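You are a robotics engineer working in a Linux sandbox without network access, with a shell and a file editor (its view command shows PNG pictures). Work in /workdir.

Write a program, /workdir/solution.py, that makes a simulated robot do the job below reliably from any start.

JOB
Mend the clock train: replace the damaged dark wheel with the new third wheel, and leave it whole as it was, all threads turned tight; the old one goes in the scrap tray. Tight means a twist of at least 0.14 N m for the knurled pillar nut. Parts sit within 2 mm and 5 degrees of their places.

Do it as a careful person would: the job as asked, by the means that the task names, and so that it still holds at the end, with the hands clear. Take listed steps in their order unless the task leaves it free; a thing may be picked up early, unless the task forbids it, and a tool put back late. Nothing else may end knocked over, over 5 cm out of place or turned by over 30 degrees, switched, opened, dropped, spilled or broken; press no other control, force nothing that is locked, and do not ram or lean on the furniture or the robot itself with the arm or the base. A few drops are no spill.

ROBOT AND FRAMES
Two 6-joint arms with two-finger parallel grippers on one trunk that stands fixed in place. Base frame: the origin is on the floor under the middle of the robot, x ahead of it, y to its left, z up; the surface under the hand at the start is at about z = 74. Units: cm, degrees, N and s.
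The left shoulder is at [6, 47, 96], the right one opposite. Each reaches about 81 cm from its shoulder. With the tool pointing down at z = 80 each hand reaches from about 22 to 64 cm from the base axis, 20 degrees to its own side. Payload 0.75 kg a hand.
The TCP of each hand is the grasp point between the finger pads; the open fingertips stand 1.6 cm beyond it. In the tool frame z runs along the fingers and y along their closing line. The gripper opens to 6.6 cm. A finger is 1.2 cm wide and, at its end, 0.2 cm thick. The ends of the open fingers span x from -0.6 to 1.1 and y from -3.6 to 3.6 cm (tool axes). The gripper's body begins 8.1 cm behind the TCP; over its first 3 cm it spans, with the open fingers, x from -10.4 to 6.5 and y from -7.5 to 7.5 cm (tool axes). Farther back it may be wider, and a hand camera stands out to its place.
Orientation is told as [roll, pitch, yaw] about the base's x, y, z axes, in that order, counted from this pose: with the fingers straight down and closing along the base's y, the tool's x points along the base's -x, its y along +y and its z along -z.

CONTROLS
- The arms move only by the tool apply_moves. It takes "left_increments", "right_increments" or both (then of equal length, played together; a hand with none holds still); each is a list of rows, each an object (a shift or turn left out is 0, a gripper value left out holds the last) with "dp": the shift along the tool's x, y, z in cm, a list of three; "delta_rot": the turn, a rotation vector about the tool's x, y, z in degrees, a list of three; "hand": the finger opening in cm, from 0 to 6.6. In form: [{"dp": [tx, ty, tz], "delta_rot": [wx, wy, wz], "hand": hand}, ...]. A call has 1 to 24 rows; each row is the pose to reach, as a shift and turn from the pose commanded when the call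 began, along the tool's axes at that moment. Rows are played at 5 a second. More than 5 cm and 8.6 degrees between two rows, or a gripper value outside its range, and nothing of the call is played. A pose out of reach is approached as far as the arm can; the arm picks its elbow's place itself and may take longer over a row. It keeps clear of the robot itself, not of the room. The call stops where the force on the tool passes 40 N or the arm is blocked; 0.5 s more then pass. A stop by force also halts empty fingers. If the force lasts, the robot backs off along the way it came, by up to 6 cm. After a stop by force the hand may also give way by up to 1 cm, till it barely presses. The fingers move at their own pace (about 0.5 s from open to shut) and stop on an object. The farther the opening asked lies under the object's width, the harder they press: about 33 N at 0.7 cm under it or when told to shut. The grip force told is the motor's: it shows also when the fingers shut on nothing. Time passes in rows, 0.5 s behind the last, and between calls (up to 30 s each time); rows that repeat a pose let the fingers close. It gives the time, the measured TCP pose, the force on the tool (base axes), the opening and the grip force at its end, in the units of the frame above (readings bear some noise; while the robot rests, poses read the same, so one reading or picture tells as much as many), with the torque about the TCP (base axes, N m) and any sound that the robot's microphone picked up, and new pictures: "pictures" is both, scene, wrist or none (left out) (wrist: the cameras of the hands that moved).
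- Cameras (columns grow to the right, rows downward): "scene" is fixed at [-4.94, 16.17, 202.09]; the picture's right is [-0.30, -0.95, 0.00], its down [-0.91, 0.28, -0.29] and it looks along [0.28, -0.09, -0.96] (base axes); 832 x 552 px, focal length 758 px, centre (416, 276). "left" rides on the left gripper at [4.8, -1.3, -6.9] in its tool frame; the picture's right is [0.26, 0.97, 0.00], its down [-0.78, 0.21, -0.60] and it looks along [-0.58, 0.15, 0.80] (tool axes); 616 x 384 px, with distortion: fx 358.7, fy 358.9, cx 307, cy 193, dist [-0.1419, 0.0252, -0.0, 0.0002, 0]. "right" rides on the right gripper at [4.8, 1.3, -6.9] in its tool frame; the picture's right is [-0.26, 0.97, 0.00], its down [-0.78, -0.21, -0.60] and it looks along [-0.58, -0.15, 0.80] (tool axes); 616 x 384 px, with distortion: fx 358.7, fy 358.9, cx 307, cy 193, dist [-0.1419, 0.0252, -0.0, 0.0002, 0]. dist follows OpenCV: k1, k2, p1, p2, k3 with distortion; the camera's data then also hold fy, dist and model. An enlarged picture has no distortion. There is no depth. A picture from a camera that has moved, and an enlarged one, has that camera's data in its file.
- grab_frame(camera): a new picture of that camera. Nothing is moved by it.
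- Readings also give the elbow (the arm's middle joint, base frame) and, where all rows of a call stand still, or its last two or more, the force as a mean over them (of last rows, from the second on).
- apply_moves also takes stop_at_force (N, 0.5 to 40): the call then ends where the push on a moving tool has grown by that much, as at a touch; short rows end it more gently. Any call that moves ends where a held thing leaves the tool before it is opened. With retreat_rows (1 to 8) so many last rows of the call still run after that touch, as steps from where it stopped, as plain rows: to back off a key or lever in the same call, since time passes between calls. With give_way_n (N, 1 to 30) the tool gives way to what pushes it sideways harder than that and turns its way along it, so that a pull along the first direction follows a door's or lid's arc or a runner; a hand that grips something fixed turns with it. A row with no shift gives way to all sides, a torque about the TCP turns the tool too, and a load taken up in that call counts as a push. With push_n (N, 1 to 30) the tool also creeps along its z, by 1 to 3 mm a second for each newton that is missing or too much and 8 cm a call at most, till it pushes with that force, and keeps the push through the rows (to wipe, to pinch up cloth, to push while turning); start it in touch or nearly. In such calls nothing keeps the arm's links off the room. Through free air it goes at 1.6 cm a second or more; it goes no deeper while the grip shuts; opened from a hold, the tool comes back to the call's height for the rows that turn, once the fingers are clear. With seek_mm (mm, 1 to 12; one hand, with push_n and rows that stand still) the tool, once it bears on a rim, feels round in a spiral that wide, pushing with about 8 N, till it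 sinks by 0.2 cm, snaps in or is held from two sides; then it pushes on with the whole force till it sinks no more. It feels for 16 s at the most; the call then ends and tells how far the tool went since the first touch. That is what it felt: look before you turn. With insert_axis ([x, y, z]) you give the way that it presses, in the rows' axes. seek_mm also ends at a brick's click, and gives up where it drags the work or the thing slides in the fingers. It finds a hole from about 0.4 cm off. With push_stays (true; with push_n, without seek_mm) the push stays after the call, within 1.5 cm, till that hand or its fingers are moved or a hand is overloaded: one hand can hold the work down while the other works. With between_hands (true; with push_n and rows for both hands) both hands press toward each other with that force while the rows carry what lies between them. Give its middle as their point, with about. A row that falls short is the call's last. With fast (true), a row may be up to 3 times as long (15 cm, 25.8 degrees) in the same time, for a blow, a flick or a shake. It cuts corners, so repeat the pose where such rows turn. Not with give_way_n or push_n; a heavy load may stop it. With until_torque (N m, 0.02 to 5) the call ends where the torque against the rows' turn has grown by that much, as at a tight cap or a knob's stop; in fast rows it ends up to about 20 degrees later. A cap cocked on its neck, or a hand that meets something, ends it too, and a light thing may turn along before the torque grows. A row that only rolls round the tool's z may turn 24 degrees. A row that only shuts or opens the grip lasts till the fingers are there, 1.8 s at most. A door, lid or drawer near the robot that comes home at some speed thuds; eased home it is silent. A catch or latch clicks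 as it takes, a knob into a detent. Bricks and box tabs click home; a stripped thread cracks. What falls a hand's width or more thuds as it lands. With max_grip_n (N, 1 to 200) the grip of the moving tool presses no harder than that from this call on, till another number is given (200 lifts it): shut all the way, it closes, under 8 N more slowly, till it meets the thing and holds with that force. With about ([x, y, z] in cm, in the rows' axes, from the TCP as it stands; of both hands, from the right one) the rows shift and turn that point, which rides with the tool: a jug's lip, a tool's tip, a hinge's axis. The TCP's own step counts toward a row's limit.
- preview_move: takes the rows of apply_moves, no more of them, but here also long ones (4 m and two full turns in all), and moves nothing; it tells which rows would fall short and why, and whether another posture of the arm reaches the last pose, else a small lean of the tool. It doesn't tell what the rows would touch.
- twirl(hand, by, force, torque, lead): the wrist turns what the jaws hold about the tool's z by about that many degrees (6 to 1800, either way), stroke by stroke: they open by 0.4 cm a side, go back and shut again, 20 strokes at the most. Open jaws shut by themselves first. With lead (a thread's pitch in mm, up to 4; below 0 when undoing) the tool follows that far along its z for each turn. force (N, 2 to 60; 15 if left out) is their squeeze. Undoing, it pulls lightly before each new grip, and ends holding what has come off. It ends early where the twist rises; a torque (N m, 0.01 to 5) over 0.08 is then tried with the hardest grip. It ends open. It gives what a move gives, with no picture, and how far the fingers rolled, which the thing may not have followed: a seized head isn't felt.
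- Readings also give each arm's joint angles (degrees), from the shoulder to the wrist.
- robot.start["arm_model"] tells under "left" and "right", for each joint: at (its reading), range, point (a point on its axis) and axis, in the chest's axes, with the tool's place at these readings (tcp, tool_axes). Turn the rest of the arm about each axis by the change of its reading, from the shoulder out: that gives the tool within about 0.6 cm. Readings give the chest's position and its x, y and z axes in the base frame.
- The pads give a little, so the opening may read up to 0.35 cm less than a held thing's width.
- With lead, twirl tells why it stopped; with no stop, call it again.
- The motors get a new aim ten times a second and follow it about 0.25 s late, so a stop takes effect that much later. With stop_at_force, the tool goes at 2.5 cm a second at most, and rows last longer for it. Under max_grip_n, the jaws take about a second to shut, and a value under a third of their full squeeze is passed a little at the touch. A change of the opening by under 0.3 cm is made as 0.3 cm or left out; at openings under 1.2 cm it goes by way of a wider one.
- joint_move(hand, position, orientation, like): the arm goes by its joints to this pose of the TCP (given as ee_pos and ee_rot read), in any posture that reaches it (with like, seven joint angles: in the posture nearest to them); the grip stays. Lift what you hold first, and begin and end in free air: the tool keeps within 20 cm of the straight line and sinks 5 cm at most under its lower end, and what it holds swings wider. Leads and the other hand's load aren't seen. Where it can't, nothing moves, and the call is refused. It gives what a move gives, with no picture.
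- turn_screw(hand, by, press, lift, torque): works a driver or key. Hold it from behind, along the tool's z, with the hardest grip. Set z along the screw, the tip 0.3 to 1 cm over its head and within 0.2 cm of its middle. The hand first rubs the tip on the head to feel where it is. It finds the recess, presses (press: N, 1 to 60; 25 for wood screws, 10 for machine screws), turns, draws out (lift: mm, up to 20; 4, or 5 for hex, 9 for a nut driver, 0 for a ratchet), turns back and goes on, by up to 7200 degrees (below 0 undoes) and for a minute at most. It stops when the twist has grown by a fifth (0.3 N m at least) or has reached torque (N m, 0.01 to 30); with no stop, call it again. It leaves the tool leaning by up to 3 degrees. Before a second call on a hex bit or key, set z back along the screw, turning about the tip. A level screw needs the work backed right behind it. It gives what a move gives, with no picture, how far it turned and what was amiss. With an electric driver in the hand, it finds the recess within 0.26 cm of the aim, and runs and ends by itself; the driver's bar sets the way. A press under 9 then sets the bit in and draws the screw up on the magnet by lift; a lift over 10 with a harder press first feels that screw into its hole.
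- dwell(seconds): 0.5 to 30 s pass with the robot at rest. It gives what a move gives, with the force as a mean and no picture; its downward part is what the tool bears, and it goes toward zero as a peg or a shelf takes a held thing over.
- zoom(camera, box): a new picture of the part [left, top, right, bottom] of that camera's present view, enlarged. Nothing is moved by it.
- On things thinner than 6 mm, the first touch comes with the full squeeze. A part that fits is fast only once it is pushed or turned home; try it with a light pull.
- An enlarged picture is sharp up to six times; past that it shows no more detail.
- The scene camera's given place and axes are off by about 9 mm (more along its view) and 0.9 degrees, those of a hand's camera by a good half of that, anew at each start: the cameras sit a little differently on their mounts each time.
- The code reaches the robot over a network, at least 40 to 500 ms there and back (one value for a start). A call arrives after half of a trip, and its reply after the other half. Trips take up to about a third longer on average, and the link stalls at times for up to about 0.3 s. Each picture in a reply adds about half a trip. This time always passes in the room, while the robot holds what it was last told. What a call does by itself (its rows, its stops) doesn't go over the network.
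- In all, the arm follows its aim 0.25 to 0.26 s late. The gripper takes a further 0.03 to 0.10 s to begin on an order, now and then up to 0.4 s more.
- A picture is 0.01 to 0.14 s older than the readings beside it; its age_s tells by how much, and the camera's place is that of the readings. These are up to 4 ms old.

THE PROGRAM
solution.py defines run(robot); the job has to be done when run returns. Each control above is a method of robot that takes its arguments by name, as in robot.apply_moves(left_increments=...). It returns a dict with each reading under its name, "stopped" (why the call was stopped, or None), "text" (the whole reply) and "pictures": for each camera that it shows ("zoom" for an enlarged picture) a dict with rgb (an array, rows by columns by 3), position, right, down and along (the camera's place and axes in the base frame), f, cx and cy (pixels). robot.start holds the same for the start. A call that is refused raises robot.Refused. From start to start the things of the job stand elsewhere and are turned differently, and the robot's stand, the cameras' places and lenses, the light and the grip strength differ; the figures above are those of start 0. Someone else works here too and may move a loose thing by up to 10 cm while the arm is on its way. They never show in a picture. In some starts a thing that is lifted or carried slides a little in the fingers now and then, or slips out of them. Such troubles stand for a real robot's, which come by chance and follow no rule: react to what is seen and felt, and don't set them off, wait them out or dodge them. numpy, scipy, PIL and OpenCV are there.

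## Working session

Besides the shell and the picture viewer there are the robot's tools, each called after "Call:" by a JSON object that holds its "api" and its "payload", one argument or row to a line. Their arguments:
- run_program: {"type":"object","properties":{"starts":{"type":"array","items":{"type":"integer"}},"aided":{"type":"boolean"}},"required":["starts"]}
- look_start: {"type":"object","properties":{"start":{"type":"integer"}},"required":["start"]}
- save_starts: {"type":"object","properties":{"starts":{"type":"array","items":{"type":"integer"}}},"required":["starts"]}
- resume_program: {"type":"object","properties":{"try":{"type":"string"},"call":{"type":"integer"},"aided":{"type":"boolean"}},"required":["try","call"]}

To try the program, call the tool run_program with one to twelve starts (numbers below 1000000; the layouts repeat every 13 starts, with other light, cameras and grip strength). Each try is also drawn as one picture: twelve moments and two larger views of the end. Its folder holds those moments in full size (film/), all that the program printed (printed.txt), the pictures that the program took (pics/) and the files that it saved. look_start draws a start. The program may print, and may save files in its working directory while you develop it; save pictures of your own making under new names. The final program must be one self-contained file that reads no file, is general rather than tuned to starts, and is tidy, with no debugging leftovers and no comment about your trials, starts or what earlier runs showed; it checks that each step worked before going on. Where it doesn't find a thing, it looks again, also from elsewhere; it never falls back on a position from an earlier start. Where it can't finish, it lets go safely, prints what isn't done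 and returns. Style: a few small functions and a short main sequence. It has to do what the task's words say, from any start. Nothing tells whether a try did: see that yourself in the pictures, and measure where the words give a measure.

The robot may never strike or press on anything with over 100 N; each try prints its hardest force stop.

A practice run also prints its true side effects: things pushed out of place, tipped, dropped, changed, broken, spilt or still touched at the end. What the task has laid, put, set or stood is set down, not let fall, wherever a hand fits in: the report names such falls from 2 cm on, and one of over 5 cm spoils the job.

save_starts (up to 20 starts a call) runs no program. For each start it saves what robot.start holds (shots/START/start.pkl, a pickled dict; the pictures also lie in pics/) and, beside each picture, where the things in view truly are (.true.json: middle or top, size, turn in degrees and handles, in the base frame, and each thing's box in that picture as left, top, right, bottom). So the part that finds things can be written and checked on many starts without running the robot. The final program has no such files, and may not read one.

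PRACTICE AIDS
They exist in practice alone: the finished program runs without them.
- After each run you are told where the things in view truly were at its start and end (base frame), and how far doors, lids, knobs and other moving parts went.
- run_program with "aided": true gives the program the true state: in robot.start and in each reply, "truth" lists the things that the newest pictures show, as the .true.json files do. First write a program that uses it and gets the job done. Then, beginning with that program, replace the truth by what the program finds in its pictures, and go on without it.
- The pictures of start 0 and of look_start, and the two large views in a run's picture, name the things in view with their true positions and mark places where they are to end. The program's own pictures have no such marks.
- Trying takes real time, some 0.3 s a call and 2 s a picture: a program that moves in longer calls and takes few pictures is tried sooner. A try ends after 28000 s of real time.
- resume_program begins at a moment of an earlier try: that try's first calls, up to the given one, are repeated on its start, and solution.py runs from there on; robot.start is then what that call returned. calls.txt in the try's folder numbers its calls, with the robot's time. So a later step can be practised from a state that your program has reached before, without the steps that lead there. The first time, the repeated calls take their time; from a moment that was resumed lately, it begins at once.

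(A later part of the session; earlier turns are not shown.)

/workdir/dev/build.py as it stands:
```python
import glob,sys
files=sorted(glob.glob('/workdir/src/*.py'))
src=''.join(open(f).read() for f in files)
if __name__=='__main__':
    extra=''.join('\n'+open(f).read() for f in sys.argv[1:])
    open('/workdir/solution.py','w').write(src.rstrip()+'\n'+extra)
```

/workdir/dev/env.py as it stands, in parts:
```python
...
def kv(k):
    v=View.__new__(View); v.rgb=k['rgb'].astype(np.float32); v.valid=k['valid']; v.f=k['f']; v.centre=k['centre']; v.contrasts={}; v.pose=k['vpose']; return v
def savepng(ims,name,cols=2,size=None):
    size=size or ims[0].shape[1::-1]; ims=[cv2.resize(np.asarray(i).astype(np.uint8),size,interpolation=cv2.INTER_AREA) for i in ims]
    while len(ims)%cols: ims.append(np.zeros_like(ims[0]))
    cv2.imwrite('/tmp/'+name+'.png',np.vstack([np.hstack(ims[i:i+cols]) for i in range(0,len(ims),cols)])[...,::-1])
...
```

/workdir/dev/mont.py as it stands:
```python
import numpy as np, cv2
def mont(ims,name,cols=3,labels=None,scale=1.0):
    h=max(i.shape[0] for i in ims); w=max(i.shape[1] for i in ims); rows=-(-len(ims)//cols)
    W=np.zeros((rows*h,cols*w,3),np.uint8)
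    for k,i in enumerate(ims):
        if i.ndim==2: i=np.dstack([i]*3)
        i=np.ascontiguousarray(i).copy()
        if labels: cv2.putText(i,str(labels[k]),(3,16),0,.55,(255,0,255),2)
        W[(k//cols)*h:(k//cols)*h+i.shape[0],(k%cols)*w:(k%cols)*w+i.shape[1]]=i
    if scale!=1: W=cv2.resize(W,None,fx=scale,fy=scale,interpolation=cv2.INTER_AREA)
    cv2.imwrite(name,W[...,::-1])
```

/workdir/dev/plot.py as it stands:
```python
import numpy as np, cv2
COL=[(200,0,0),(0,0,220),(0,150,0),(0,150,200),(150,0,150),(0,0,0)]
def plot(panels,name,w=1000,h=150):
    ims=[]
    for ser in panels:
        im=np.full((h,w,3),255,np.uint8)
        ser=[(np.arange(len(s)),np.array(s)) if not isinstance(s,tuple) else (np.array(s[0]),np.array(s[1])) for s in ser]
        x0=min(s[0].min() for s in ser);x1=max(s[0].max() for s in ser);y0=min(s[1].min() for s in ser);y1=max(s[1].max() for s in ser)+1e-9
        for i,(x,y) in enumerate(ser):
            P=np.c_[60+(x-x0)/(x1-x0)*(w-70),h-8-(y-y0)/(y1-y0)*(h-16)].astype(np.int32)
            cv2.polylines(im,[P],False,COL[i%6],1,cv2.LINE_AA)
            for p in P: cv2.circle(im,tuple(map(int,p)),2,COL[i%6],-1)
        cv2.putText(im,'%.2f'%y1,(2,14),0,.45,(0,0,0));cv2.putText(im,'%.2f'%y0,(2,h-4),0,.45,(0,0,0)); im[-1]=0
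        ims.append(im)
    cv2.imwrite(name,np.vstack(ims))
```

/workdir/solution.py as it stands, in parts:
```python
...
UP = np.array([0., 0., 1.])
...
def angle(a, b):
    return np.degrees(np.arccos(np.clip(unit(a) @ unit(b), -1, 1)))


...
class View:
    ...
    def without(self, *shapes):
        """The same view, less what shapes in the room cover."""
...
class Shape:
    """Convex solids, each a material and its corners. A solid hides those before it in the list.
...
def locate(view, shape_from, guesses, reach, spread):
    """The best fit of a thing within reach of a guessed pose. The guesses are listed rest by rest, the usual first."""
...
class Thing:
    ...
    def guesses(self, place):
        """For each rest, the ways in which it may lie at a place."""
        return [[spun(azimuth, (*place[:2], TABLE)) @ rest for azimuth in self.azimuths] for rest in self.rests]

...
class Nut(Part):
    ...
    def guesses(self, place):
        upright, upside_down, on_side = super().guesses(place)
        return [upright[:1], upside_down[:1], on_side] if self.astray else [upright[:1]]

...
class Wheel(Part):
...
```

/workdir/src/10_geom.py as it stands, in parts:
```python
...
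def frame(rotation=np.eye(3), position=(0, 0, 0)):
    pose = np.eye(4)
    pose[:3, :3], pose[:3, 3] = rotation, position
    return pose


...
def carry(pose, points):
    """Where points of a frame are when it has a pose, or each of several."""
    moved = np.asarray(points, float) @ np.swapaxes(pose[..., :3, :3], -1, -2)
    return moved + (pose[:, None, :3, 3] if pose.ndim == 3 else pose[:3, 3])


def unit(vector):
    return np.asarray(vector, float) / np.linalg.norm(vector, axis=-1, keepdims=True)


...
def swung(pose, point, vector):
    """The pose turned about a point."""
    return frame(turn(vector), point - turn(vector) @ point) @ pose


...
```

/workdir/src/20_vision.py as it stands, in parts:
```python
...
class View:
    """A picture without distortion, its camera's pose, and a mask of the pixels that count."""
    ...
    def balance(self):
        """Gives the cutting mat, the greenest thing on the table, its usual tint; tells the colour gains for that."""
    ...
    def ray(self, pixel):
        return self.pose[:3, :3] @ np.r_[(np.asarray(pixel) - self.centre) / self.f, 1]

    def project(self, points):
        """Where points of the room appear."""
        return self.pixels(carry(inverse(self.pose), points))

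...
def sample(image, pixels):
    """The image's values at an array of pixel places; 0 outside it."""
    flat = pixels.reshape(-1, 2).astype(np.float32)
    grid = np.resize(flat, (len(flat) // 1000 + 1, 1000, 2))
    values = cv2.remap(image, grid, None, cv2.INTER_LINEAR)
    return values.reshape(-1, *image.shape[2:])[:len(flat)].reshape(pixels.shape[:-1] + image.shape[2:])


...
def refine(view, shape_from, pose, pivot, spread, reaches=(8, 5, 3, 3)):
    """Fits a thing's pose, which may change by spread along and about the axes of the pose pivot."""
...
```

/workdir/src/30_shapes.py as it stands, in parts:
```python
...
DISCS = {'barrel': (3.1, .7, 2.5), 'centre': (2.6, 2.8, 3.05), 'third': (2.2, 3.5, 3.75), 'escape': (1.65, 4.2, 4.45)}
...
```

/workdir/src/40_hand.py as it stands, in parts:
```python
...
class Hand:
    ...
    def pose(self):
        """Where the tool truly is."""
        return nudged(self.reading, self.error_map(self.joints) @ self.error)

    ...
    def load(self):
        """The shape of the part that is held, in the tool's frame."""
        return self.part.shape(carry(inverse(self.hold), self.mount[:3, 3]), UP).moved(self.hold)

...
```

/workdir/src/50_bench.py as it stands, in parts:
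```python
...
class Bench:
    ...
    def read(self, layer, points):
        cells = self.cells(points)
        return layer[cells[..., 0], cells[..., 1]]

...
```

View /tmp/z226.png

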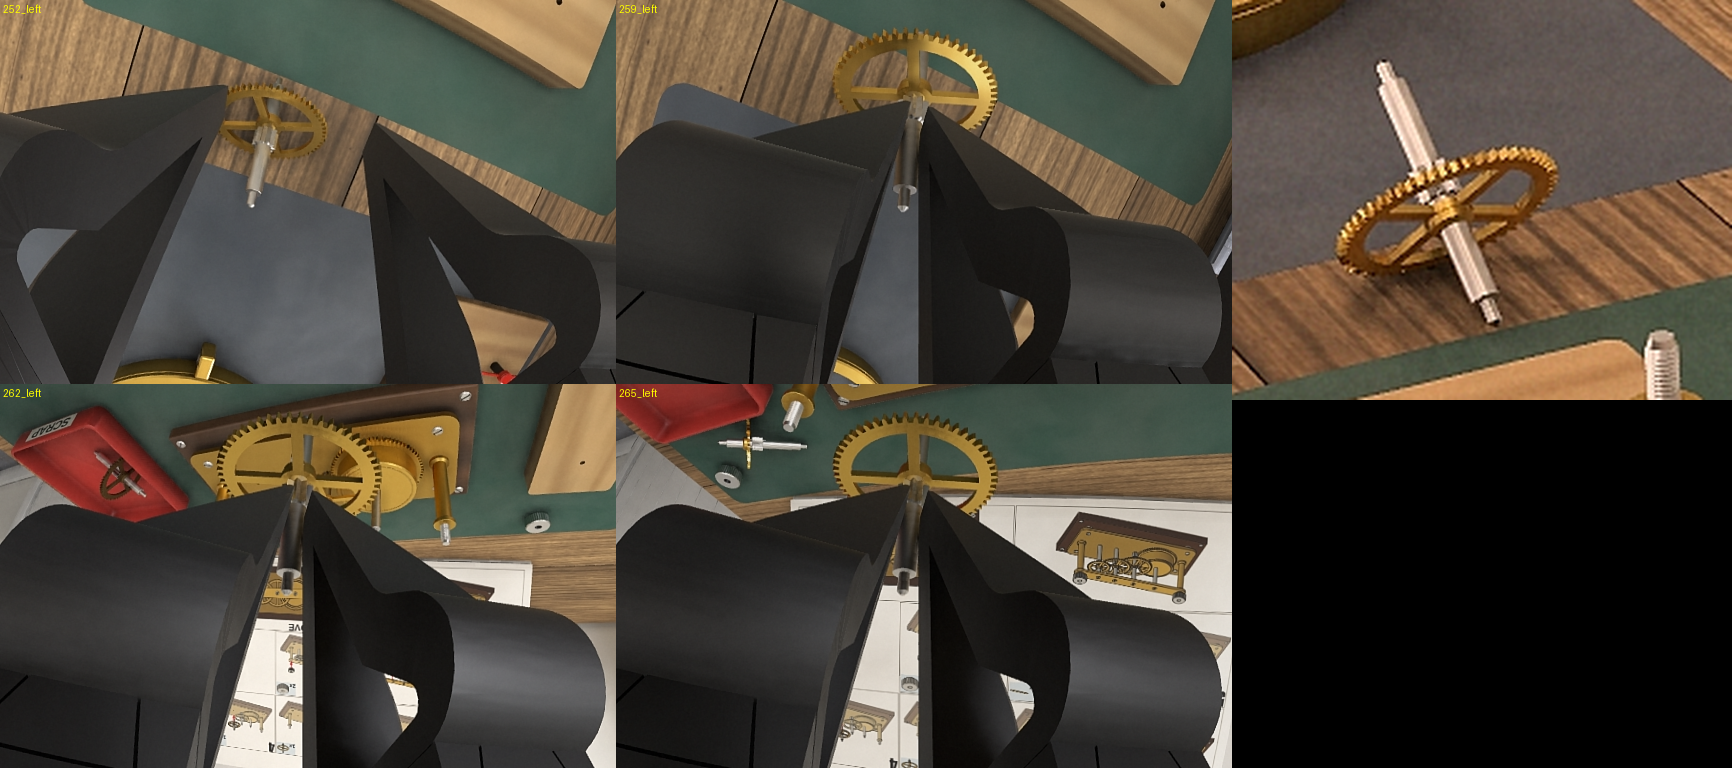

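```bash
cd /workdir && sed -n 906,1008p solution.py; sed -n 1064,1091p solution.py; echo ------; cat dev/wset.py; echo ------; cat dev/wtest2.py; echo -----; cat dev/env.py | head -60
```

```text
# ---------------------------------------------------------------- the things and the table

class Thing:
    """Something on the table: it has a shape, the rests in which it may lie, and a pose once it is found."""
    rests, pose, half_height, wobble, feet, least_edges = (np.eye(4),), None, 0, (1, 1, 8), np.zeros((1, 3)), 50
    astray = lodged = False

    def guesses(self, place):
        """For each rest, the ways in which it may lie at a place."""
        return [[spun(azimuth, (*place[:2], TABLE)) @ rest for azimuth in self.azimuths] for rest in self.rests]

    def middle(self, pose):
        return carry(pose, UP * self.half_height)

    def borne_out(self, view, pose):
        """The pose in which it lies by its marks, when its outline fits a view in the given one; or None."""
        return pose

    @property
    def bulk(self):
        """The room that it takes up."""
        return as_seen(self.shape, self.pose, self.pose[:3, 3] + UP * 50).moved(self.pose)


class Movement(Thing):
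    name, azimuths = 'movement', range(0, 180, 8)

    def __init__(self):
        self.fitted = {*ARBORS, 'bridge', *PILLARS}

    def shape(self, eye, up):
        return movement_shape(self.fitted)


class Tray(Thing):
    name, azimuths, floor = 'scrap tray', range(0, 180, 15), .4

    def shape(self, eye, up):
        return Shape([('red', slab(5.5, 6.5, .4, 0, 2.4))])

    def holds(self, place):
        return np.all(np.abs(carry(inverse(self.pose), place)[:2]) < (5, 6))

    @property
    def bulk(self):
        walls = [slab(.3, 6.5, .1, 0, 2.4) + (side * 5.2, 0, 0) for side in (-1, 1)]
        walls += [slab(5.5, .3, .1, 0, 2.4) + (0, side * 6.2, 0) for side in (-1, 1)]
        return Shape([('red', solid) for solid in walls + [slab(5.5, 6.5, .4, 0, self.floor)]]).moved(self.pose)


class Part(Thing):
    """A part of the movement, with the ways to hold it. A grasp is the tool's pose in the part's frame.

    Held at one of its leans, the part can be fitted; the other holds only serve to move it. It meets its hole
    or stud at the height entry over its seat, and is clear of all at the height lift. The fingers dig so much
    deeper than the grasp, if nothing is in their way. Where no hold fits, fingertips that stand drag_gap apart
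    draw it away, at the height drag_lift. After a mishap it is doubtful till it is picked up again.
    """
    spins = seat_spins = range(0, 360, 15)
    worn = doubtful = flipped = False
    other_holds, twist, sidestep, dig, step_back, look_back, roll, drag_gap, drag_lift = (), 1.5, 0, 0, 5, 0, 0, 0, 0

    def __init__(self, name, key, movement, place):
        self.name, self.key = name, key
        self.pose = self.seat = movement.pose @ frame(position=place)
        self.fitted = True

    @property
    def seated(self):
        """Its pose while it is fitted."""
        return self.seat

    def grasp(self, spin, lean, height=None):
        point = self.pad_point(lean)
        corner = (FINGERTIP + (.5, 0, 0) - point)[[0, 2]] @ heading(90 - abs(lean))[:2]
        return tool_pose(UP * (height or self.lowest_hold + corner), spin, lean, point)

    def pad_point(self, lean):
        return FINGERTIP

    def outline(self, pose):
        """The points on the table that it and the fingers round it need, when it lies in a pose."""
        return carry(spun(bearing(pose[:3, 0]), (*self.middle(pose)[:2], TABLE)), self.footprint)

    def touches(self):
        """The tool poses in which the fingertips can draw it away: on its top."""
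        top = np.r_[self.middle(self.pose)[:2], self.bulk.points[:, 2].max()]
        return [tool_pose(top, yaw, lean, FINGERTIP) for lean in (0, 15, 30, 45) for yaw in range(0, 360, 30)]

    def tipping(self, grasp):
        """How it is turned from its usual rest as it is set down with a grasp."""
        return np.eye(4)

    def blindness(self, poses):
        """How badly the camera would make the part out over its seat, from each of the tool poses."""
        return 0

    def seen_in(self, hand, view, pose):
        """Its pose, which is about the given one, as the camera of the hand that holds it shows it; or None."""
        view = view.without(fingers_shape(hand.gap).moved(hand.pose))
        return between_pads(view, self.shape, pose, hand.pose, (0, -10, 10))


class Bridge(Part):
    width, opening, lowest_hold, half_height = 2., 3.4, .05, .2
    entry, lift, leans, azimuths = STUD_TOP - BRIDGE_SEAT, 4.5, (0, 12, 24), range(0, 360, 6)
    spins, seat_spins, twist, dig = (0, 180), (0,), .5, .4
    footprint = np.vstack([lattice((-9.7, -1, 0), (9.7, 1, 0)), lattice((-1, -1.8, 0), (1, 1.8, 0))])

    def shape(self, eye, up):
        return bridge_shape() + Shape([('no bright', circle(.17, .4, x)) for x in ARBORS.values()])

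    def grasp(self, spin, lean, off_middle=None):
        return shifted(super().grasp(spin, lean), (off_middle or 0, 0, 0))

    def borne_out(self, view, pose):
        """Its long edges fit anywhere along it, so its pivot holes have to show. They have steel rims only on top."""
        rings = [[carry(pose, circle(radius, .4, x)) for radius in (.03, .12, .3, .7)] for x in ARBORS.values()]
        pixels = view.project(np.array(rings))
        _, green, blue = np.moveaxis(sample(view.rgb, pixels)[sample(view.valid, pixels)[:, :3].all((1, 2))] + 4, -1, 0)
        if len(green) < 2 or np.any(green[:, :2].min((1, 2)) > .5 * np.median(green[:, 3], 1)):
            return None
        rim, body = np.median(np.log(green / blue), 2).mean(0)[2:]
        self.flipped = self.astray and rim > .6 * body
        return pose

    def seen_in(self, hand, view, pose):
        """Its edges are lost against the brass behind it, but its jewels always show between the fingers."""
        return between_pads(view, jewels_shape, pose, hand.pose, (0, -4, 4, -8, 8, -13, 13, -18, 18))


------
"""Test set of recorded wheel sightings with truth (exec after env)."""
def wheel_cases(runs=('024',)):
    out=[]
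    for d in sorted(sum([glob.glob(f'/workdir/runs/{r}_start*') for r in runs],[])):
        cks=sorted(glob.glob(d+'/*.ck'))
        if not cks: continue
        w=loadck(cks[0][14:-3]); s=int(d.split('start')[1])
        st,T,M=shot(s if s<26 else s%13); W=w.movement.pose@inverse(M)
        for f in sorted(glob.glob(d+'/k*_spot.pkl')):
            k=pickle.load(open(f,'rb'))
            if 'wheel' not in k['name']: continue
            nm={'new':'third','damaged':'damaged','escape':'escape'}[k['name'].split()[0]]
            t=[t for t in k['truth'] if nm in t['name'] and 'centre' in t and (nm!='third' or 'damaged' not in t['name'])]
            k.update(file=f[14:],W=W,t=t[0] if t else None,w=w,hand=k['vpose'][2,3]<150)
            out.append(k)
    return out
GAINS={}
def gains_of(k):
    d='/workdir/runs/'+k['file'].split('/')[0]
    if d not in GAINS:
        st,_,_=shot(13); p=dict(st['pictures']['scene']); p['rgb']=cv2.imread(sorted(glob.glob(d+'/pics/*scene.png'))[1])[...,::-1]; g={'S':View(p).balance()}
        for f in sorted(glob.glob(d+'/k00*_look.pkl'))[:2]:
            q=pickle.load(open(f,'rb')); g[q['side']]=kv(q).balance()
        GAINS[d]=g
    if not k['hand']: return GAINS[d]['S']
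    n=int(k['file'].split('/k')[1][:3]); side=None
    for f in sorted(glob.glob(d+'/k*_look.pkl')):
        if int(f.split('/k')[-1][:3])<n: last=f
    return GAINS[d][pickle.load(open(last,'rb'))['side']]
def respot(k,reach=None):
    w=k['w']; part=[p for p in w.parts if p.name==k['name']][0]; fresh=Wheel(part.name,part.key,w.movement,part.material)
    v=kv(k); v.rgb*=gains_of(k); w.others=lambda t=None:[Shape(s) for s in k['others']]
    FITS=[]; 
    return fresh,v,w.spot(v,fresh,k['place'],reach or (4 if k['hand'] else 3))
------
"""python3 dev/wtest2.py MATERIAL RUNS..: respot all recorded brass wheel sightings"""
exec(open('/workdir/dev/env.py').read()); exec(open('/workdir/dev/wset.py').read())
L0=locate
def locate(*a,**k):
    global LAST; LAST=L0(*a,**k); return LAST
F=[]
for k in wheel_cases(sys.argv[2:]):
    if 'damaged' in k['name']: continue
    c=None if k['t'] is None else carry(k['W'],k['t']['centre']); d=99 if c is None else np.linalg.norm((c-k['place'])[:2])
    w=k['w']; p=[p for p in w.parts if p.name==k['name']][0]; part=Wheel(p.name,p.key,w.movement,sys.argv[1]); w.others=lambda t=None:[Shape(s) for s in k['others']]
    pose=w.spot(kv(k),part,k['place'],4 if k['hand'] else 3); f=LAST; m=part.middle(f.pose if pose is None else pose); tilt=angle(f.pose[:3,2],UP)
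    ok=pose is not None and c is not None and np.linalg.norm((m-c)[:2])<.6 and abs(tilt-k['t']['tilt'])<8
    tag='ok' if ok else 'WRONG' if pose is not None else 'miss' if d<3 else 'none'
    F.append((tag,f.support,f.count))
    if tag in('WRONG','miss') or ok and f.support<.56 or tag=='none' and f.support>.4: print(tag,k['file'][:-9],k['name'][:3],'H' if k['hand'] else 'S','d %.1f'%d,'err',None if c is None else m-c,'tilt %.0f'%tilt,k['t'] and k['t']['tilt'],'sup %.2f n %d'%(f.support,f.count))
for tag in ('ok','WRONG','miss','none'):
    a=np.array([f[1:] for f in F if f[0]==tag]); print(tag,len(a),*(np.percentile(a,[0,10,50,100],axis=0).T if len(a) else ''))
-----
import sys,pickle,json,glob,time
sys.path.insert(0,'/workdir/dev')
import build
exec(compile(build.src,'sol','exec'))
from mont import mont
from plot import plot
np.set_printoptions(precision=2,suppress=True,linewidth=200)
def draw(fit,k=0,z=1,crop=0):
    view,shape,corners=fit.terms[k]; o,e,s=fit.matches[k]
    im=cv2.resize(view.rgb.astype(np.uint8),None,fx=z,fy=z,interpolation=cv2.INTER_CUBIC); at=o.at(view.pixels(corners(fit.x)))
    m=np.abs(np.sum((at-e)*o.normal,1))
    for p,ss,mm in zip(at,s,m):
        cv2.circle(im,tuple(np.round(((p+.5)*z-.5)*8).astype(int).tolist()),10,(0,255,0) if ss>.5 and mm<1.5 else (255,0,0) if ss>.5 else (0,80,255),-1,cv2.LINE_AA,3)
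    if crop and len(at): im=cv2.getRectSubPix(im,(crop,crop),tuple(((at.min(0)+at.max(0))/2*z).tolist()))
    return im
def wire(view,shape,z=1,im=None):
    if im is None: im=cv2.resize(view.rgb.astype(np.uint8),None,fx=z,fy=z,interpolation=cv2.INTER_CUBIC)
    for m,c in shape.solids:
        h=cv2.convexHull((((view.project(c)+.5)*z-.5).clip(-5000,5000)*8).astype(np.int32)); cv2.polylines(im,[h],True,(0,255,255),1,cv2.LINE_AA,3)
    return im
def rpose(r,h): return frame(Rotation.from_euler('xyz',r[h+'_ee_rot'],degrees=True).as_matrix()@TOOL_DOWN,r[h+'_ee_pos'])
def kview(k,fingers=True):
    v=View.__new__(View); v.rgb=k['rgb'].astype(np.float32); v.valid=k['valid']; v.f=k['f']; v.centre=k['centre']; v.contrasts={}
    v.pose=k['pose']@k['mount'] if 'mount' in k else k['vpose']
    return v.without(fingers_shape(k['gap']).moved(k['pose'])) if fingers and 'mount' in k else v
def shot(s):
    st=pickle.load(open(f'/workdir/shots/{s}/start.pkl','rb')); T=json.load(open(f'/workdir/shots/{s}/pics/000_scene.true.json'))['things']
    b=[t for t in T if t['name']=='train bridge'][0]; return st,T,spun(b['yaw'],b['centre'][:2]+[74])
def K(run,n): return pickle.load(open(glob.glob(f'/workdir/runs/{run}/k{n:03d}_*.pkl')[0],'rb'))
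def kv(k):
    v=View.__new__(View); v.rgb=k['rgb'].astype(np.float32); v.valid=k['valid']; v.f=k['f']; v.centre=k['centre']; v.contrasts={}; v.pose=k['vpose']; return v
def savepng(ims,name,cols=2,size=None):
    size=size or ims[0].shape[1::-1]; ims=[cv2.resize(np.asarray(i).astype(np.uint8),size,interpolation=cv2.INTER_AREA) for i in ims]
    while len(ims)%cols: ims.append(np.zeros_like(ims[0]))
    cv2.imwrite('/tmp/'+name+'.png',np.vstack([np.hstack(ims[i:i+cols]) for i in range(0,len(ims),cols)])[...,::-1])
def loadck(path):
    class U(pickle.Unpickler):
        def persistent_load(s, i): return None if i in('robot','none') else globals()[i[4:]]
    return U(open('/workdir/runs/' + path + '.ck', 'rb')).load()[1]
def plays(d):
    out=[]
    with open(f'/workdir/runs/{d}/plays.pkl','rb') as f:
        try:
            while 1: out.append(pickle.load(f))
        except EOFError: return out
```

```bash
cd /workdir && ls runs | sed 's/_start.*//' | sort | uniq -c | tr '\n' ' ' | tr -s ' '; echo; ls -la *.py *.pkl dev/*.pkl /tmp/*.pkl 2>/dev/null | awk '{print $5,$9}' | tr '\n' ';'; echo; ls runs/062_start* | head -30 | tr '\n' ' '; nproc; cat dev/base0.py | head -80
```

```text
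 1 002 1 003 1 004 1 005 1 006 2 007 1 008 1 009 1 010 1 011 1 012 1 013 3 014 12 015 1 016 1 017 1 018 4 019 4 020 4 021 4 022 6 023 12 024 12 028 1 029 12 030 12 031 1 032 1 033 1 034 1 035 1 036 1 037 1 038 12 039 4 040 4 041 12 042 12 043 12 044 12 045 12 046 1 048 1 049 1 050 12 051 12 052 12 053 1 054 4 055 12 056 1 057 1 058 1 059 1 060 12 062 12 063 2 064 1 065 1 066 8 067 6 068 12 069 
17263069 /tmp/bridge_ks.pkl;529329460 /tmp/bset.pkl;4087991 /tmp/plays.pkl;1256 dev/ba1.pkl;1882 dev/cams5.pkl;112117 solution.py;
runs/062_start176: calls.txt film film.png fit0.ck fit1.ck fit2.ck fit3.ck fit5.ck fit6.ck g5.ck held0.ck held1.ck held2.ck held3.ck held5.ck held6.ck k001_spot.pkl k002_spot.pkl k003_look.pkl k004_look.pkl k005_spot.pkl k006_look.pkl k007_look.pkl k008_look.pkl k009_look.pkl k010_look.pkl k011_spot.pkl k012_look.pkl k013_look.pkl 2
import numpy as np, pickle
from scipy.spatial.transform import Rotation as Rot
from PIL import Image
np.set_printoptions(precision=2, suppress=True, linewidth=200)
R0 = np.diag([-1., 1, -1])
def pose(p, rpy):
    T = np.eye(4); T[:3,:3] = Rot.from_euler('xyz', rpy, degrees=True).as_matrix() @ R0; T[:3,3] = p; return T
def rpy(T): return Rot.from_matrix(T[:3,:3] @ R0).as_euler('xyz', degrees=True)
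LOG=[]; VERB=False; PICS=[]
class Arm:
    def __init__(s, robot, hand):
        s.r, s.h = robot, hand
        s.last = robot.start
        s.cmd = s.meas()
    def meas(s): return pose(s.last[s.h+'_ee_pos'], s.last[s.h+'_ee_rot'])
    def note(s, tag=''):
        r=s.last
        LOG.append(dict(tag=tag,hand=s.h,cmd=s.cmd.copy(),rep={k:v for k,v in r.items() if k!='pictures'}))
        if VERB: print(tag, 't',r['time'],'cmd', s.cmd[:3,3], rpy(s.cmd), 'err', s.meas()[:3,3]-s.cmd[:3,3], np.array(r[s.h+'_ee_rot'])-rpy(s.cmd), 'F', r[s.h+'_wrist_force'], r[s.h+'_ft_torque'],'gap',r[s.h+'_finger_gap'],r[s.h+'_grasp_force'], r['stopped'])
    def jump(s, T):
        s.last = s.r.joint_move(hand=s.h, position=list(T[:3,3]), orientation=list(rpy(T))); s.cmd = T.copy(); s.note('jump')
    def rows(s, Ts, hand=None, tag='', **kw):
        rows=[]
        for T in Ts:
            D = np.linalg.inv(s.cmd) @ T
            row = dict(dp=D[:3,3].tolist(), delta_rot=Rot.from_matrix(D[:3,:3]).as_rotvec(degrees=True).tolist())
            if hand is not None: row['hand']=hand
            rows.append(row)
        s.last = s.r.apply_moves(**{s.h+'_increments': rows}, **kw); s.cmd = Ts[-1].copy(); s.note(tag)
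        return s.last
    def go(s, T, step=3., rstep=7., hold=0, **kw):
        rv = Rot.from_matrix(T[:3,:3] @ s.cmd[:3,:3].T).as_rotvec(); dp = T[:3,3]-s.cmd[:3,3]
        n = int(max(1, np.ceil(np.linalg.norm(dp)/step), np.ceil(np.degrees(np.linalg.norm(rv))/rstep)))
        Ts=[]
        for i in range(1,n+1):
            X=np.eye(4); X[:3,:3]=Rot.from_rotvec(rv*i/n).as_matrix()@s.cmd[:3,:3]; X[:3,3]=s.cmd[:3,3]+dp*i/n; Ts.append(X)
        Ts+= [T]*hold
        for i in range(0,len(Ts),24): r=s.rows(Ts[i:i+24], **kw)
        return r
    def shift(s, d, **kw):
        T=s.cmd.copy(); T[:3,3]+=d; return s.go(T, **kw)
def savelog(): pickle.dump(LOG, open('log.pkl','wb'))
def keep(r, tag, arm=None):
    for c,p in r['pictures'].items():
        PICS.append(dict(p, tag=tag, cam=c, rep=None if arm is None else {k:v for k,v in arm.last.items() if k!='pictures'}))
def savepics(): pickle.dump(PICS, open('pics.pkl','wb'))
```

```bash
cd /workdir && cat > /tmp/inv.py <<'EOF'
exec(open('/workdir/dev/env.py').read())
import collections, os
C=collections.Counter(); first=True; OUT=[]
for d in sorted(glob.glob('/workdir/runs/0[3-6]*_start*')):
    for f in sorted(glob.glob(d+'/k*_spot.pkl')):
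        k=pickle.load(open(f,'rb'))
        if 'wheel' not in k['name']: continue
        nm={'new':'third','damaged':'damaged','escape':'escape','centre':'centre'}[k['name'].split()[0]]
        t=[t for t in (k.get('truth') or []) if nm in t['name'] and 'centre' in t and (nm!='third' or 'damaged' not in t['name'])]
        if first and t: print({a:(b.shape if hasattr(b,'shape') and b.size>16 else type(b).__name__) for a,b in k.items()}, t[0]); first=False
        tilt=t[0].get('tilt') if t else None
        C[(d.split('/')[-1][:3], None if tilt is None else 'up' if tilt<20 else 'usual' if tilt<90 else 'top')]+=1
        OUT.append((f,k['name'],tilt,k['vpose'][2,3]))
print(sorted(C.items(),key=str)); pickle.dump(OUT,open('/tmp/winv.pkl','wb'))
EOF
time python3 /tmp/inv.py; ls *.py dev/*.py src/* | tr '\n' ' ' | tail -c 600; grep -l "_spot" -r --include=*.py . | grep -v runs | head
```

```text
{'tag': 'str', 'rgb': (552, 832, 3), 'valid': (552, 832), 'f': 'float', 'centre': 'ndarray', 'vpose': 'ndarray', 'name': 'str', 'place': 'ndarray', 'fitpose': 'ndarray', 'others': 'list', 'truth': 'list'} {'name': 'third wheel', 'centre': [28.4, 9.8, 75.7], 'size': [4.4, 4.4, 6.6], 'yaw': 100.0, 'tilt': 60, 'foot_top_z': [71.5, 80.0]}
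[(('030', 'usual'), 83), (('031', 'usual'), 84), (('039', 'usual'), 167), (('040', 'usual'), 65), (('041', 'usual'), 82), (('041', None), 17), (('042', 'up'), 24), (('042', 'usual'), 104), (('042', None), 24), (('043', 'usual'), 53), (('055', 'top'), 14), (('055', 'usual'), 22), (('056', 'top'), 6), (('056', 'usual'), 130), (('062', 'top'), 10), (('062', 'up'), 42), (('062', 'usual'), 285), (('062', None), 170), (('064', 'usual'), 2), (('067', 'usual'), 8), (('068', 'usual'), 6)]
dev/mock.py dev/mont.py dev/mov1.py dev/ntest.py dev/plays.py dev/plot.py dev/reach.py dev/rect.py dev/rolls.py dev/sheet_range.py dev/slips.py dev/sub.py dev/sum.py dev/t1.py dev/t10.py dev/t11.py dev/t12.py dev/t13.py dev/t14.py dev/t15.py dev/t18.py dev/t19.py dev/t2.py dev/t20.py dev/t21.py dev/t22.py dev/t23.py dev/t3.py dev/t4.py dev/t5.py dev/t6.py dev/t7.py dev/t8.py dev/t9.py dev/t_common.py dev/wset.py dev/wtest.py dev/wtest2.py solution.py src/10_geom.py src/20_vision.py src/30_shapes.py src/40_hand.py src/50_bench.py src/60_workshop.py src/70_plan.py src/80_steps.py src/90_main.py ./dev/ntest.py
./dev/wset.py
./dev/bset.py
./dev/btest.py
real	0m13.796s
user	0m1.297s
sys	0m2.598s
```

```bash
cd /workdir && sed -n 114,195p solution.py; cat > dev/wflip.py <<'EOF'
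"""Cache of wheel sightings (cropped) with the present fit and the truth's tilt."""
exec(open('/workdir/dev/env.py').read())
import multiprocessing as mp
class M: pose=np.eye(4)
def one(row):
    f,name,tilt,z=row
    k=pickle.load(open(f,'rb'))
    key={'new':'third','damaged':'third','escape':'escape','centre':'centre'}[name.split()[0]]
    part=Wheel(name,key,M,'damaged' in name)
    v=kv(k); solids=[s for sh in k['others'] for s in sh if s[0] not in('wood','red')]
    if solids: v=v.without(Shape(solids))
    fit=locate(v,part.shape,part.guesses(k['place']),4 if z<150 else 3,[.8,.8,.6,*part.wobble])
    ok=fit.support>.5 and fit.count*max(fit.support+.3,1)>part.least_edges
    if not ok: return None
    return dict(f=f,name=name,key=key,tilt=tilt,hand=z<150,pose=fit.pose,support=fit.support,count=fit.count,rgb=v.rgb.clip(0,255).astype(np.uint8),valid=v.valid,vf=v.f,centre=v.centre,vpose=v.pose)
rows=[r for r in pickle.load(open('/tmp/winv.pkl','rb')) if 'damaged' not in r[1] and r[2] is not None and r[2]>20]
rows=[r for r in rows if r[2]>90 or r[0].split('/')[3][:3]>='055']
print(len(rows))
with mp.Pool(2) as p: out=[o for o in p.map(one,rows,4) if o]
pickle.dump(out,open('/tmp/wflip.pkl','wb'))
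for o in out:
    t=angle(o['pose'][:3,2],UP)
    if o['tilt']>90 or t>90: print(o['f'][14:-9],o['name'][:3],'H' if o['hand'] else 'S',o['tilt'],'%.0f sup %.2f n %d'%(t,o['support'],o['count']))
print(len(out))
EOF
OMP_NUM_THREADS=1 timeout 560 python3 dev/wflip.py
```

```text
class View:
    """A picture without distortion, its camera's pose, and a mask of the pixels that count."""

    def __init__(self, picture, gains=1):
        self.rgb = (picture['rgb'] * gains).astype(np.float32)
        self.valid = np.ones(self.rgb.shape[:2], np.uint8)
        self.f = float(picture['f'])
        self.centre = np.array([picture['cx'], picture['cy']]) - .5
        axes = np.c_[picture['right'], picture['down'], picture['along']]
        self.pose = frame(Rotation.from_matrix(axes).as_matrix(), picture['position'])
        self.contrasts = {}
        if 'dist' in picture:
            self.straighten(picture)

    def straighten(self, picture):
        lens = np.array([[self.f, 0, self.centre[0]], [0, picture['fy'], self.centre[1]], [0, 0, 1]])
        margin = np.array([40, 24])
        self.centre = self.centre + margin
        plain = np.array([[self.f, 0, self.centre[0]], [0, self.f, self.centre[1]], [0, 0, 1]])
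        size = tuple(int(n) for n in self.rgb.shape[1::-1] + 2 * margin)
        maps = cv2.initUndistortRectifyMap(lens, np.array(picture['dist'], float), None, plain, size, cv2.CV_32FC1)
        self.rgb = cv2.remap(self.rgb, *maps, cv2.INTER_CUBIC, borderMode=cv2.BORDER_REPLICATE).clip(0, 255)
        self.valid = cv2.remap(self.valid, *maps, cv2.INTER_NEAREST)

    def balance(self):
        """Gives the cutting mat, the greenest thing on the table, its usual tint; tells the colour gains for that."""
        pixels = self.project(lattice((22, -30, TABLE), (62, 30, TABLE), .7))
        colours = sample(cv2.blur(self.rgb, (3, 3)), pixels)[sample(self.valid, pixels) > 0] + 1
        warmth = colours[:, 0] / colours[:, 1] + (colours[:, 1] < 35)
        mat = np.median(colours[warmth < 1.13 * np.percentile(warmth, 5)], 0)
        gains = np.clip(np.array([.79, 1, .86]) * mat[1] / mat, .75, 1.25)
        self.rgb *= gains
        return gains

    def pixels(self, points):
        """Where points given in the camera's frame appear."""
        return points[..., :2] / np.maximum(points[..., 2:], .5) * self.f + self.centre

    def ray(self, pixel):
        return self.pose[:3, :3] @ np.r_[(np.asarray(pixel) - self.centre) / self.f, 1]

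    def project(self, points):
        """Where points of the room appear."""
        return self.pixels(carry(inverse(self.pose), points))

    def without(self, *shapes):
        """The same view, less what shapes in the room cover."""
        view = copy.copy(self)
        view.valid, view.contrasts = self.valid.copy(), {}
        for _, corners in (solid for shape in shapes for solid in shape.solids):
            if carry(inverse(self.pose), corners)[:, 2].max() > 1:
                paint(view.valid, self.project(corners), 2, 0)
        return view

    def share(self, points, material):
        """How much the visible ones of some points in the room look like a material, on average."""
        pixels = self.project(points)
        seen = sample(self.valid, pixels)
        return np.sum(likeness(sample(self.rgb, pixels), material) * seen) / max(seen.sum(), 1)

    def colour(self, points):
        """The usual colour at some points in the room."""
        return np.median(sample(self.rgb, self.project(points)), 0)

    def gleam(self, points):
        """How far some points in the room stand out in blue, as a steel arbor does from brass and mat: -1 to 1."""
        scale = self.f / np.linalg.norm(np.reshape(points, (-1, 3))[0] - self.pose[:3, 3])
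        fine, coarse = (cv2.GaussianBlur(self.rgb[..., 2], (0, 0), size * scale) for size in (.1, .5))
        return sample(np.tanh((fine - coarse) / 40) * self.valid, self.project(points))

    def contrast(self, material, step):
        """For eight directions, how far the material ends at each pixel of the picture thinned by step."""
        if (material, step) not in self.contrasts:
            like = cv2.blur(likeness(self.rgb, material).astype(np.float32), (step, step))[::step, ::step]
            both = np.dstack([like, self.valid[::step, ::step]])
            sides = np.array([cv2.warpAffine(both, np.c_[np.eye(2), 1.3 * heading(45 * k)[:2]], like.shape[::-1])
                              for k in range(8)])
            inner, outer = sides, np.roll(sides, 4, 0)
            self.contrasts[material, step] = (inner[..., 0] - outer[..., 0]) * inner[..., 1] * outer[..., 1]
        return self.contrasts[material, step]


403
055_start3/k017 new S 130 50 sup 0.72 n 113
055_start3/k019 new H 130 130 sup 0.72 n 147
055_start7/k022 new S 130 53 sup 0.63 n 96
055_start7/k024 new H 130 51 sup 0.61 n 119
056_start205/k074 esc S 129 126 sup 0.64 n 87
056_start205/k081 esc H 129 57 sup 0.67 n 92
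056_start205/k083 esc H 129 127 sup 0.67 n 98
056_start205/k085 esc H 129 127 sup 0.71 n 72
062_start178/k057 new H 130 129 sup 0.75 n 103
062_start178/k066 new H 130 55 sup 0.62 n 74
062_start178/k068 new H 130 130 sup 0.75 n 122
062_start178/k076 new H 130 127 sup 0.82 n 90
258
```

```bash
cd /workdir && cat > dev/wflip226.py <<'EOF'
"""Adds the sightings of try 226 (wheel on its top pivot) to the cache."""
exec(open('/workdir/dev/env.py').read())
class M: pose=np.eye(4)
d='/workdir/runs/069_start226/pics/'
def pic(n,g=1):
    p=json.load(open(d+n+'.json')); p['rgb']=cv2.imread(d+n+'.png')[...,::-1]; return View(p,g)
gS=pic('003_scene').balance(); gL=pic('010_left').balance(); gL2=pic('014_right').balance(); print(gS,gL)
part=Wheel('new wheel','third',M); out=[o for o in pickle.load(open('/tmp/wflip.pkl','rb')) if '069' not in o['f']]
for n,px in (('242_zoom',(205,207)),('248_zoom',None),('250_zoom',(277,146)),('252_left',(272+40,120+24))):
    v=pic(n,gS if 'zoom' in n else gL)
    if px is not None:
        r=v.ray(px); place=v.pose[:3,3]+r*(75.7-v.pose[2,3])/r[2]
    fit=locate(v,part.shape,part.guesses(place),4,[.8,.8,.6,*part.wobble]); print(n,place,angle(fit.pose[:3,2],UP),fit.support,fit.count)
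    out.append(dict(f='/workdir/runs/069_start226/'+n+'_spot.pkl',name='new',key='third',tilt=130,hand='left' in n,pose=fit.pose,support=fit.support,count=fit.count,rgb=v.rgb.clip(0,255).astype(np.uint8),valid=v.valid,vf=v.f,centre=v.centre,vpose=v.pose))
pickle.dump(out,open('/tmp/wflip.pkl','wb'))
EOF
python3 dev/wflip226.py; cat > dev/wflip2.py <<'EOF'
exec(open('/workdir/dev/env.py').read())
D=pickle.load(open('/tmp/wflip.pkl','rb'))
def view(o): return kv(dict(rgb=o['rgb'],valid=o['valid'],f=o['vf'],centre=o['centre'],vpose=o['vpose']))
ims=[]
for o in [o for o in D if o['tilt']>90]+[o for o in D if o['tilt']<90][::8]:
    v=view(o); P=o['pose']; _,low,high=DISCS[o['key']]; c=carry(P,UP*(low+high)/2); a=P[:3,2]*np.sign(P[2,2])
    s=unit(np.cross(a,c-v.pose[:3,3])); h=np.arange(5,-5,-.03); w=np.arange(-1.5,1.5,.03)
    px=v.project(c+h[:,None,None]*a+w[:,None]*s); im=sample(v.rgb,px)*(.5+.5*sample(v.valid,px))[...,None]
    im=np.ascontiguousarray(im.astype(np.uint8)); cv2.putText(im,'%s%s%d/%d'%(o['name'][0],'H' if o['hand'] else 'S',o['tilt'],angle(P[:3,2],UP)),(2,12),0,.4,(255,255,0)); ims.append(im)
savepng(ims,'strips',16)
EOF
python3 dev/wflip2.py
```

```text
[0.86 1.   1.09] [1.   1.   0.99]
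242_zoom [42.64 24.18 75.7 ] 49.86596214385388 0.6399482018805972 95.35228208020898
248_zoom [42.64 24.18 75.7 ] 50.12747614001634 0.6572189336139393 105.1550293782303
250_zoom [42.93 24.83 75.7 ] 49.91642660009752 0.6323453347052171 79.04316683815215
252_left [43.24 22.94 75.7 ] 49.5355864287572 0.5669562018770234 104.88689734724935
```

View /tmp/strips.png

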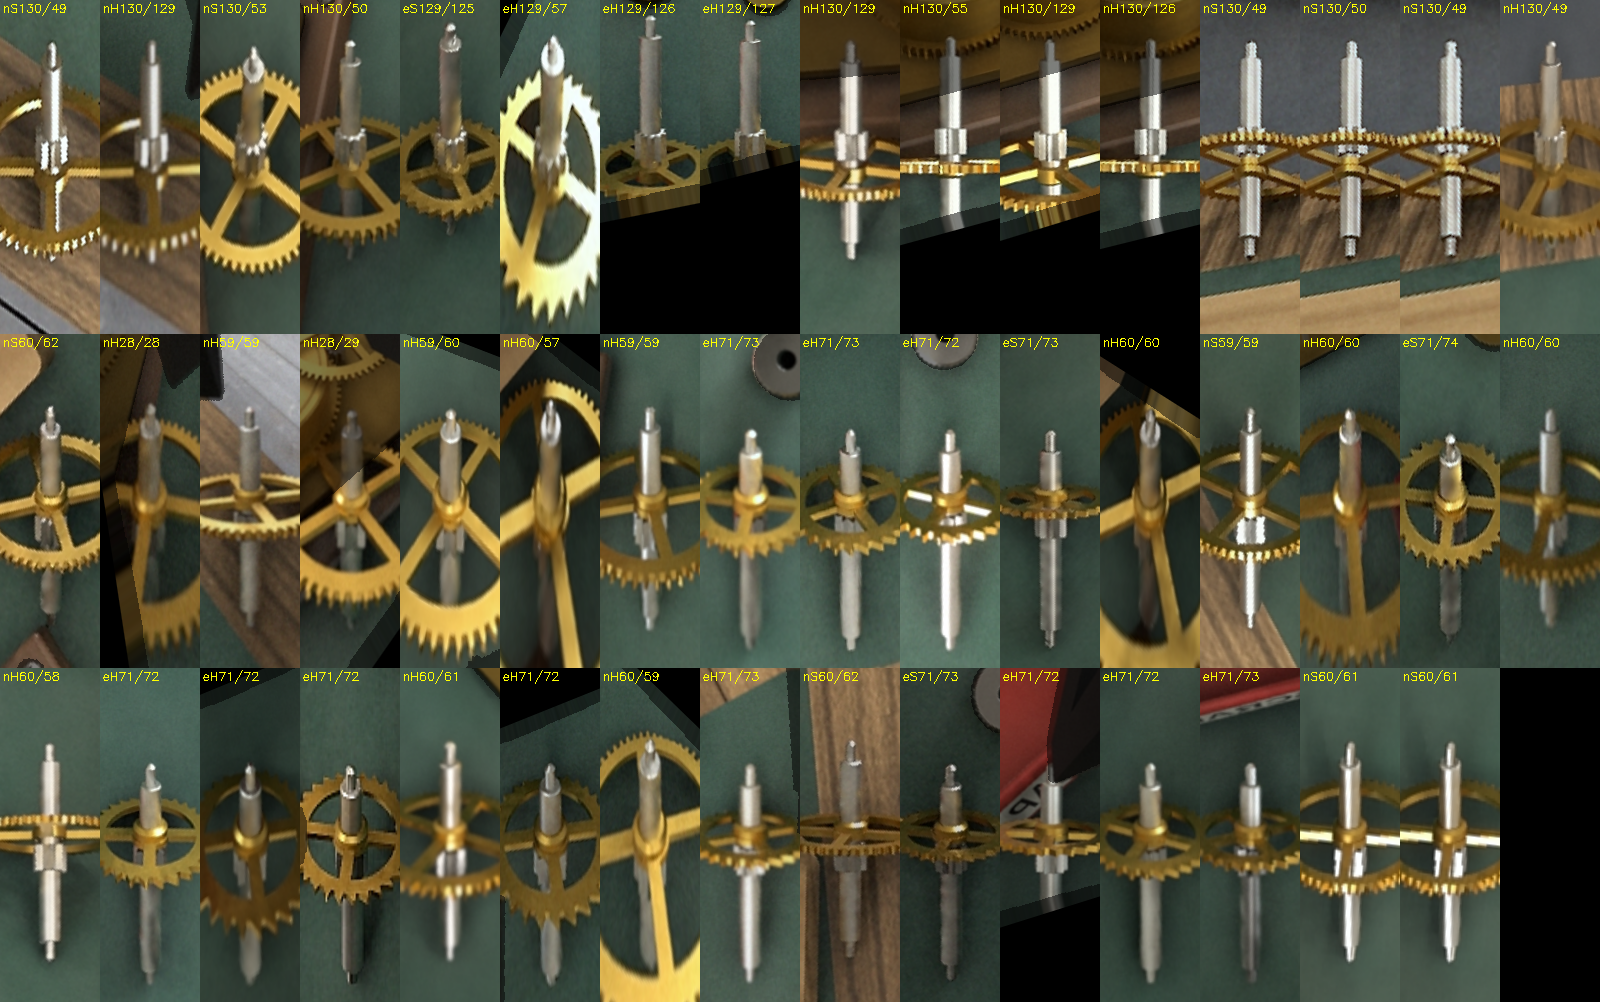

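```bash
cd /workdir && cat > dev/wflip3.py <<'EOF'
exec(open('/workdir/dev/env.py').read())
import multiprocessing as mp
D=pickle.load(open('/tmp/wflip.pkl','rb'))
class M: pose=np.eye(4)
def view(o): return kv(dict(rgb=o['rgb'],valid=o['valid'],f=o['vf'],centre=o['centre'],vpose=o['vpose']))
def one(i):
    o=D[i]; v=view(o); P=o['pose']; part=Wheel('w',o['key'],M); _,low,high=DISCS[o['key']]
    c=carry(P,UP*(low+high)/2); R=swung(P,c,P[:3,1]*180)
    U,T=(P,R) if P[2,2]>0 else (R,P)
    fits=[refine(v,part.shape,p,frame(position=c),[.3,.3,.3,6,6,6],(5,3,3)) for p in (U,T)]
    tilt=[min(angle(f.pose[:3,2],UP),angle(f.pose[:3,2],-UP)) for f in fits]
    a=U[:3,2]; s=unit(np.cross(a,c-v.pose[:3,3])); fore=np.linalg.norm(np.cross(a,unit(c-v.pose[:3,3])))
    return (o['tilt'],o['key']=='third',o['hand'],fits[0].count,fits[1].count,tilt[0],tilt[1],fore)
with mp.Pool(2) as p: A=np.array(p.map(one,range(len(D)),4),float)
np.save('/tmp/wflipA.npy',A)
r=np.log(A[:,4]/A[:,3]); t=A[:,5:7].mean(1)
for i in np.flatnonzero(A[:,0]>90): print(A[i],'%.2f'%r[i])
for third in (1,0):
    m=(A[:,0]<90)&(A[:,1]==third)&(A[:,0]>55); print(third,m.sum(),'ratio',np.percentile(r[m],[0,10,50,90,97,100]),'tilt',np.percentile(t[m],[0,3,10,50,90,100]))
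    for i in np.flatnonzero(m&((r>-.02)|(t<(56.5 if third else 66)))): print('   ',D[i]['f'][14:-9],A[i],'%.2f'%r[i])
for i in np.flatnonzero(A[:,0]<=55): print('odd',D[i]['f'][14:-9],A[i],'%.2f'%r[i])
EOF
OMP_NUM_THREADS=1 python3 dev/wflip3.py
```

```text
[130.     1.     0.   108.23 131.74  49.38  49.14   0.7 ] 0.20
[130.     1.     1.   120.14 146.84  50.77  50.85   0.78] 0.20
[130.     1.     0.    93.2  106.77  52.8   52.47   0.65] 0.14
[130.     1.     1.   122.43 138.8   50.63  50.97   0.82] 0.13
[129.     0.     0.    67.09  83.    55.01  54.57   0.81] 0.21
[129.     0.     1.    95.92  98.11  55.83  55.05   0.49] 0.02
[129.     0.     1.    71.79  96.57  53.03  53.32   0.91] 0.30
[129.     0.     1.    26.81  69.99  50.25  52.67   0.91] 0.96
[130.     1.     1.    57.73  76.55  52.23  51.28   0.94] 0.28
[130.     1.     1.    72.07  82.1   55.5   55.42   1.  ] 0.13
[130.     1.     1.    99.99 121.31  50.24  50.38   0.92] 0.19
[130.     1.     1.    76.38  90.71  53.33  53.28   1.  ] 0.17
[130.     1.     0.    95.   106.28  49.97  50.     0.93] 0.11
[130.     1.     0.   102.58 114.    50.12  50.3    0.93] 0.11
[130.     1.     0.    77.29  79.6   49.64  49.78   0.93] 0.03
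[130.     1.     1.   106.23 114.81  48.95  49.43   0.82] 0.08
1 134 ratio [-0.4  -0.31 -0.21 -0.07 -0.01  0.06] tilt [58.59 59.12 59.66 60.76 62.09 76.97]
    056_start169/k039 [ 60.     1.     1.   145.   147.2   58.03  59.15   0.42] 0.02
    056_start169/k043 [ 60.     1.     1.   161.64 160.19  60.12  61.25   0.37] -0.01
    056_start208/k039 [ 60.     1.     1.   151.99 158.19  61.19  60.93   0.52] 0.04
    056_start208/k043 [ 60.     1.     1.   150.67 148.51  60.94  61.05   0.5 ] -0.01
    062_start177/k005 [ 60.     1.     1.    95.09 101.19  59.77  60.73   0.5 ] 0.06
    062_start182/k039 [ 60.     1.     1.   144.79 149.82  59.42  60.08   0.46] 0.03
0 102 ratio [-0.82 -0.54 -0.42 -0.23 -0.06 -0.02] tilt [71.   71.86 72.2  72.9  74.04 76.9 ]
    062_start185/k070 [ 71.     0.     1.   104.05 102.45  74.26  74.66   0.55] -0.02
odd 055_start11/k005 [28.    1.    0.   89.   99.   29.42 27.11  0.21] 0.11
odd 055_start11/k007 [28.    1.    1.   98.33 92.49 28.33 28.54  0.62] -0.06
odd 056_start167/k007 [28.    1.    0.   75.79 78.   27.93 27.16  0.29] 0.03
odd 056_start167/k041 [28.    1.    1.   82.62 80.   29.41 29.51  0.73] -0.03
odd 056_start167/k049 [28.    1.    1.   73.99 60.   30.61 30.89  0.83] -0.21
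odd 062_start176/k112 [ 50.     0.     1.   112.86  93.19  49.75  49.78   0.71] -0.19
odd 062_start176/k114 [ 50.     0.     1.   124.52 111.71  49.87  50.14   0.78] -0.11
odd 062_start180/k039 [28.    1.    1.   93.57 90.29 27.23 27.04  0.44] -0.04
odd 062_start180/k041 [28.    1.    1.   83.88 83.51 29.29 29.47  0.72] -0.00
```

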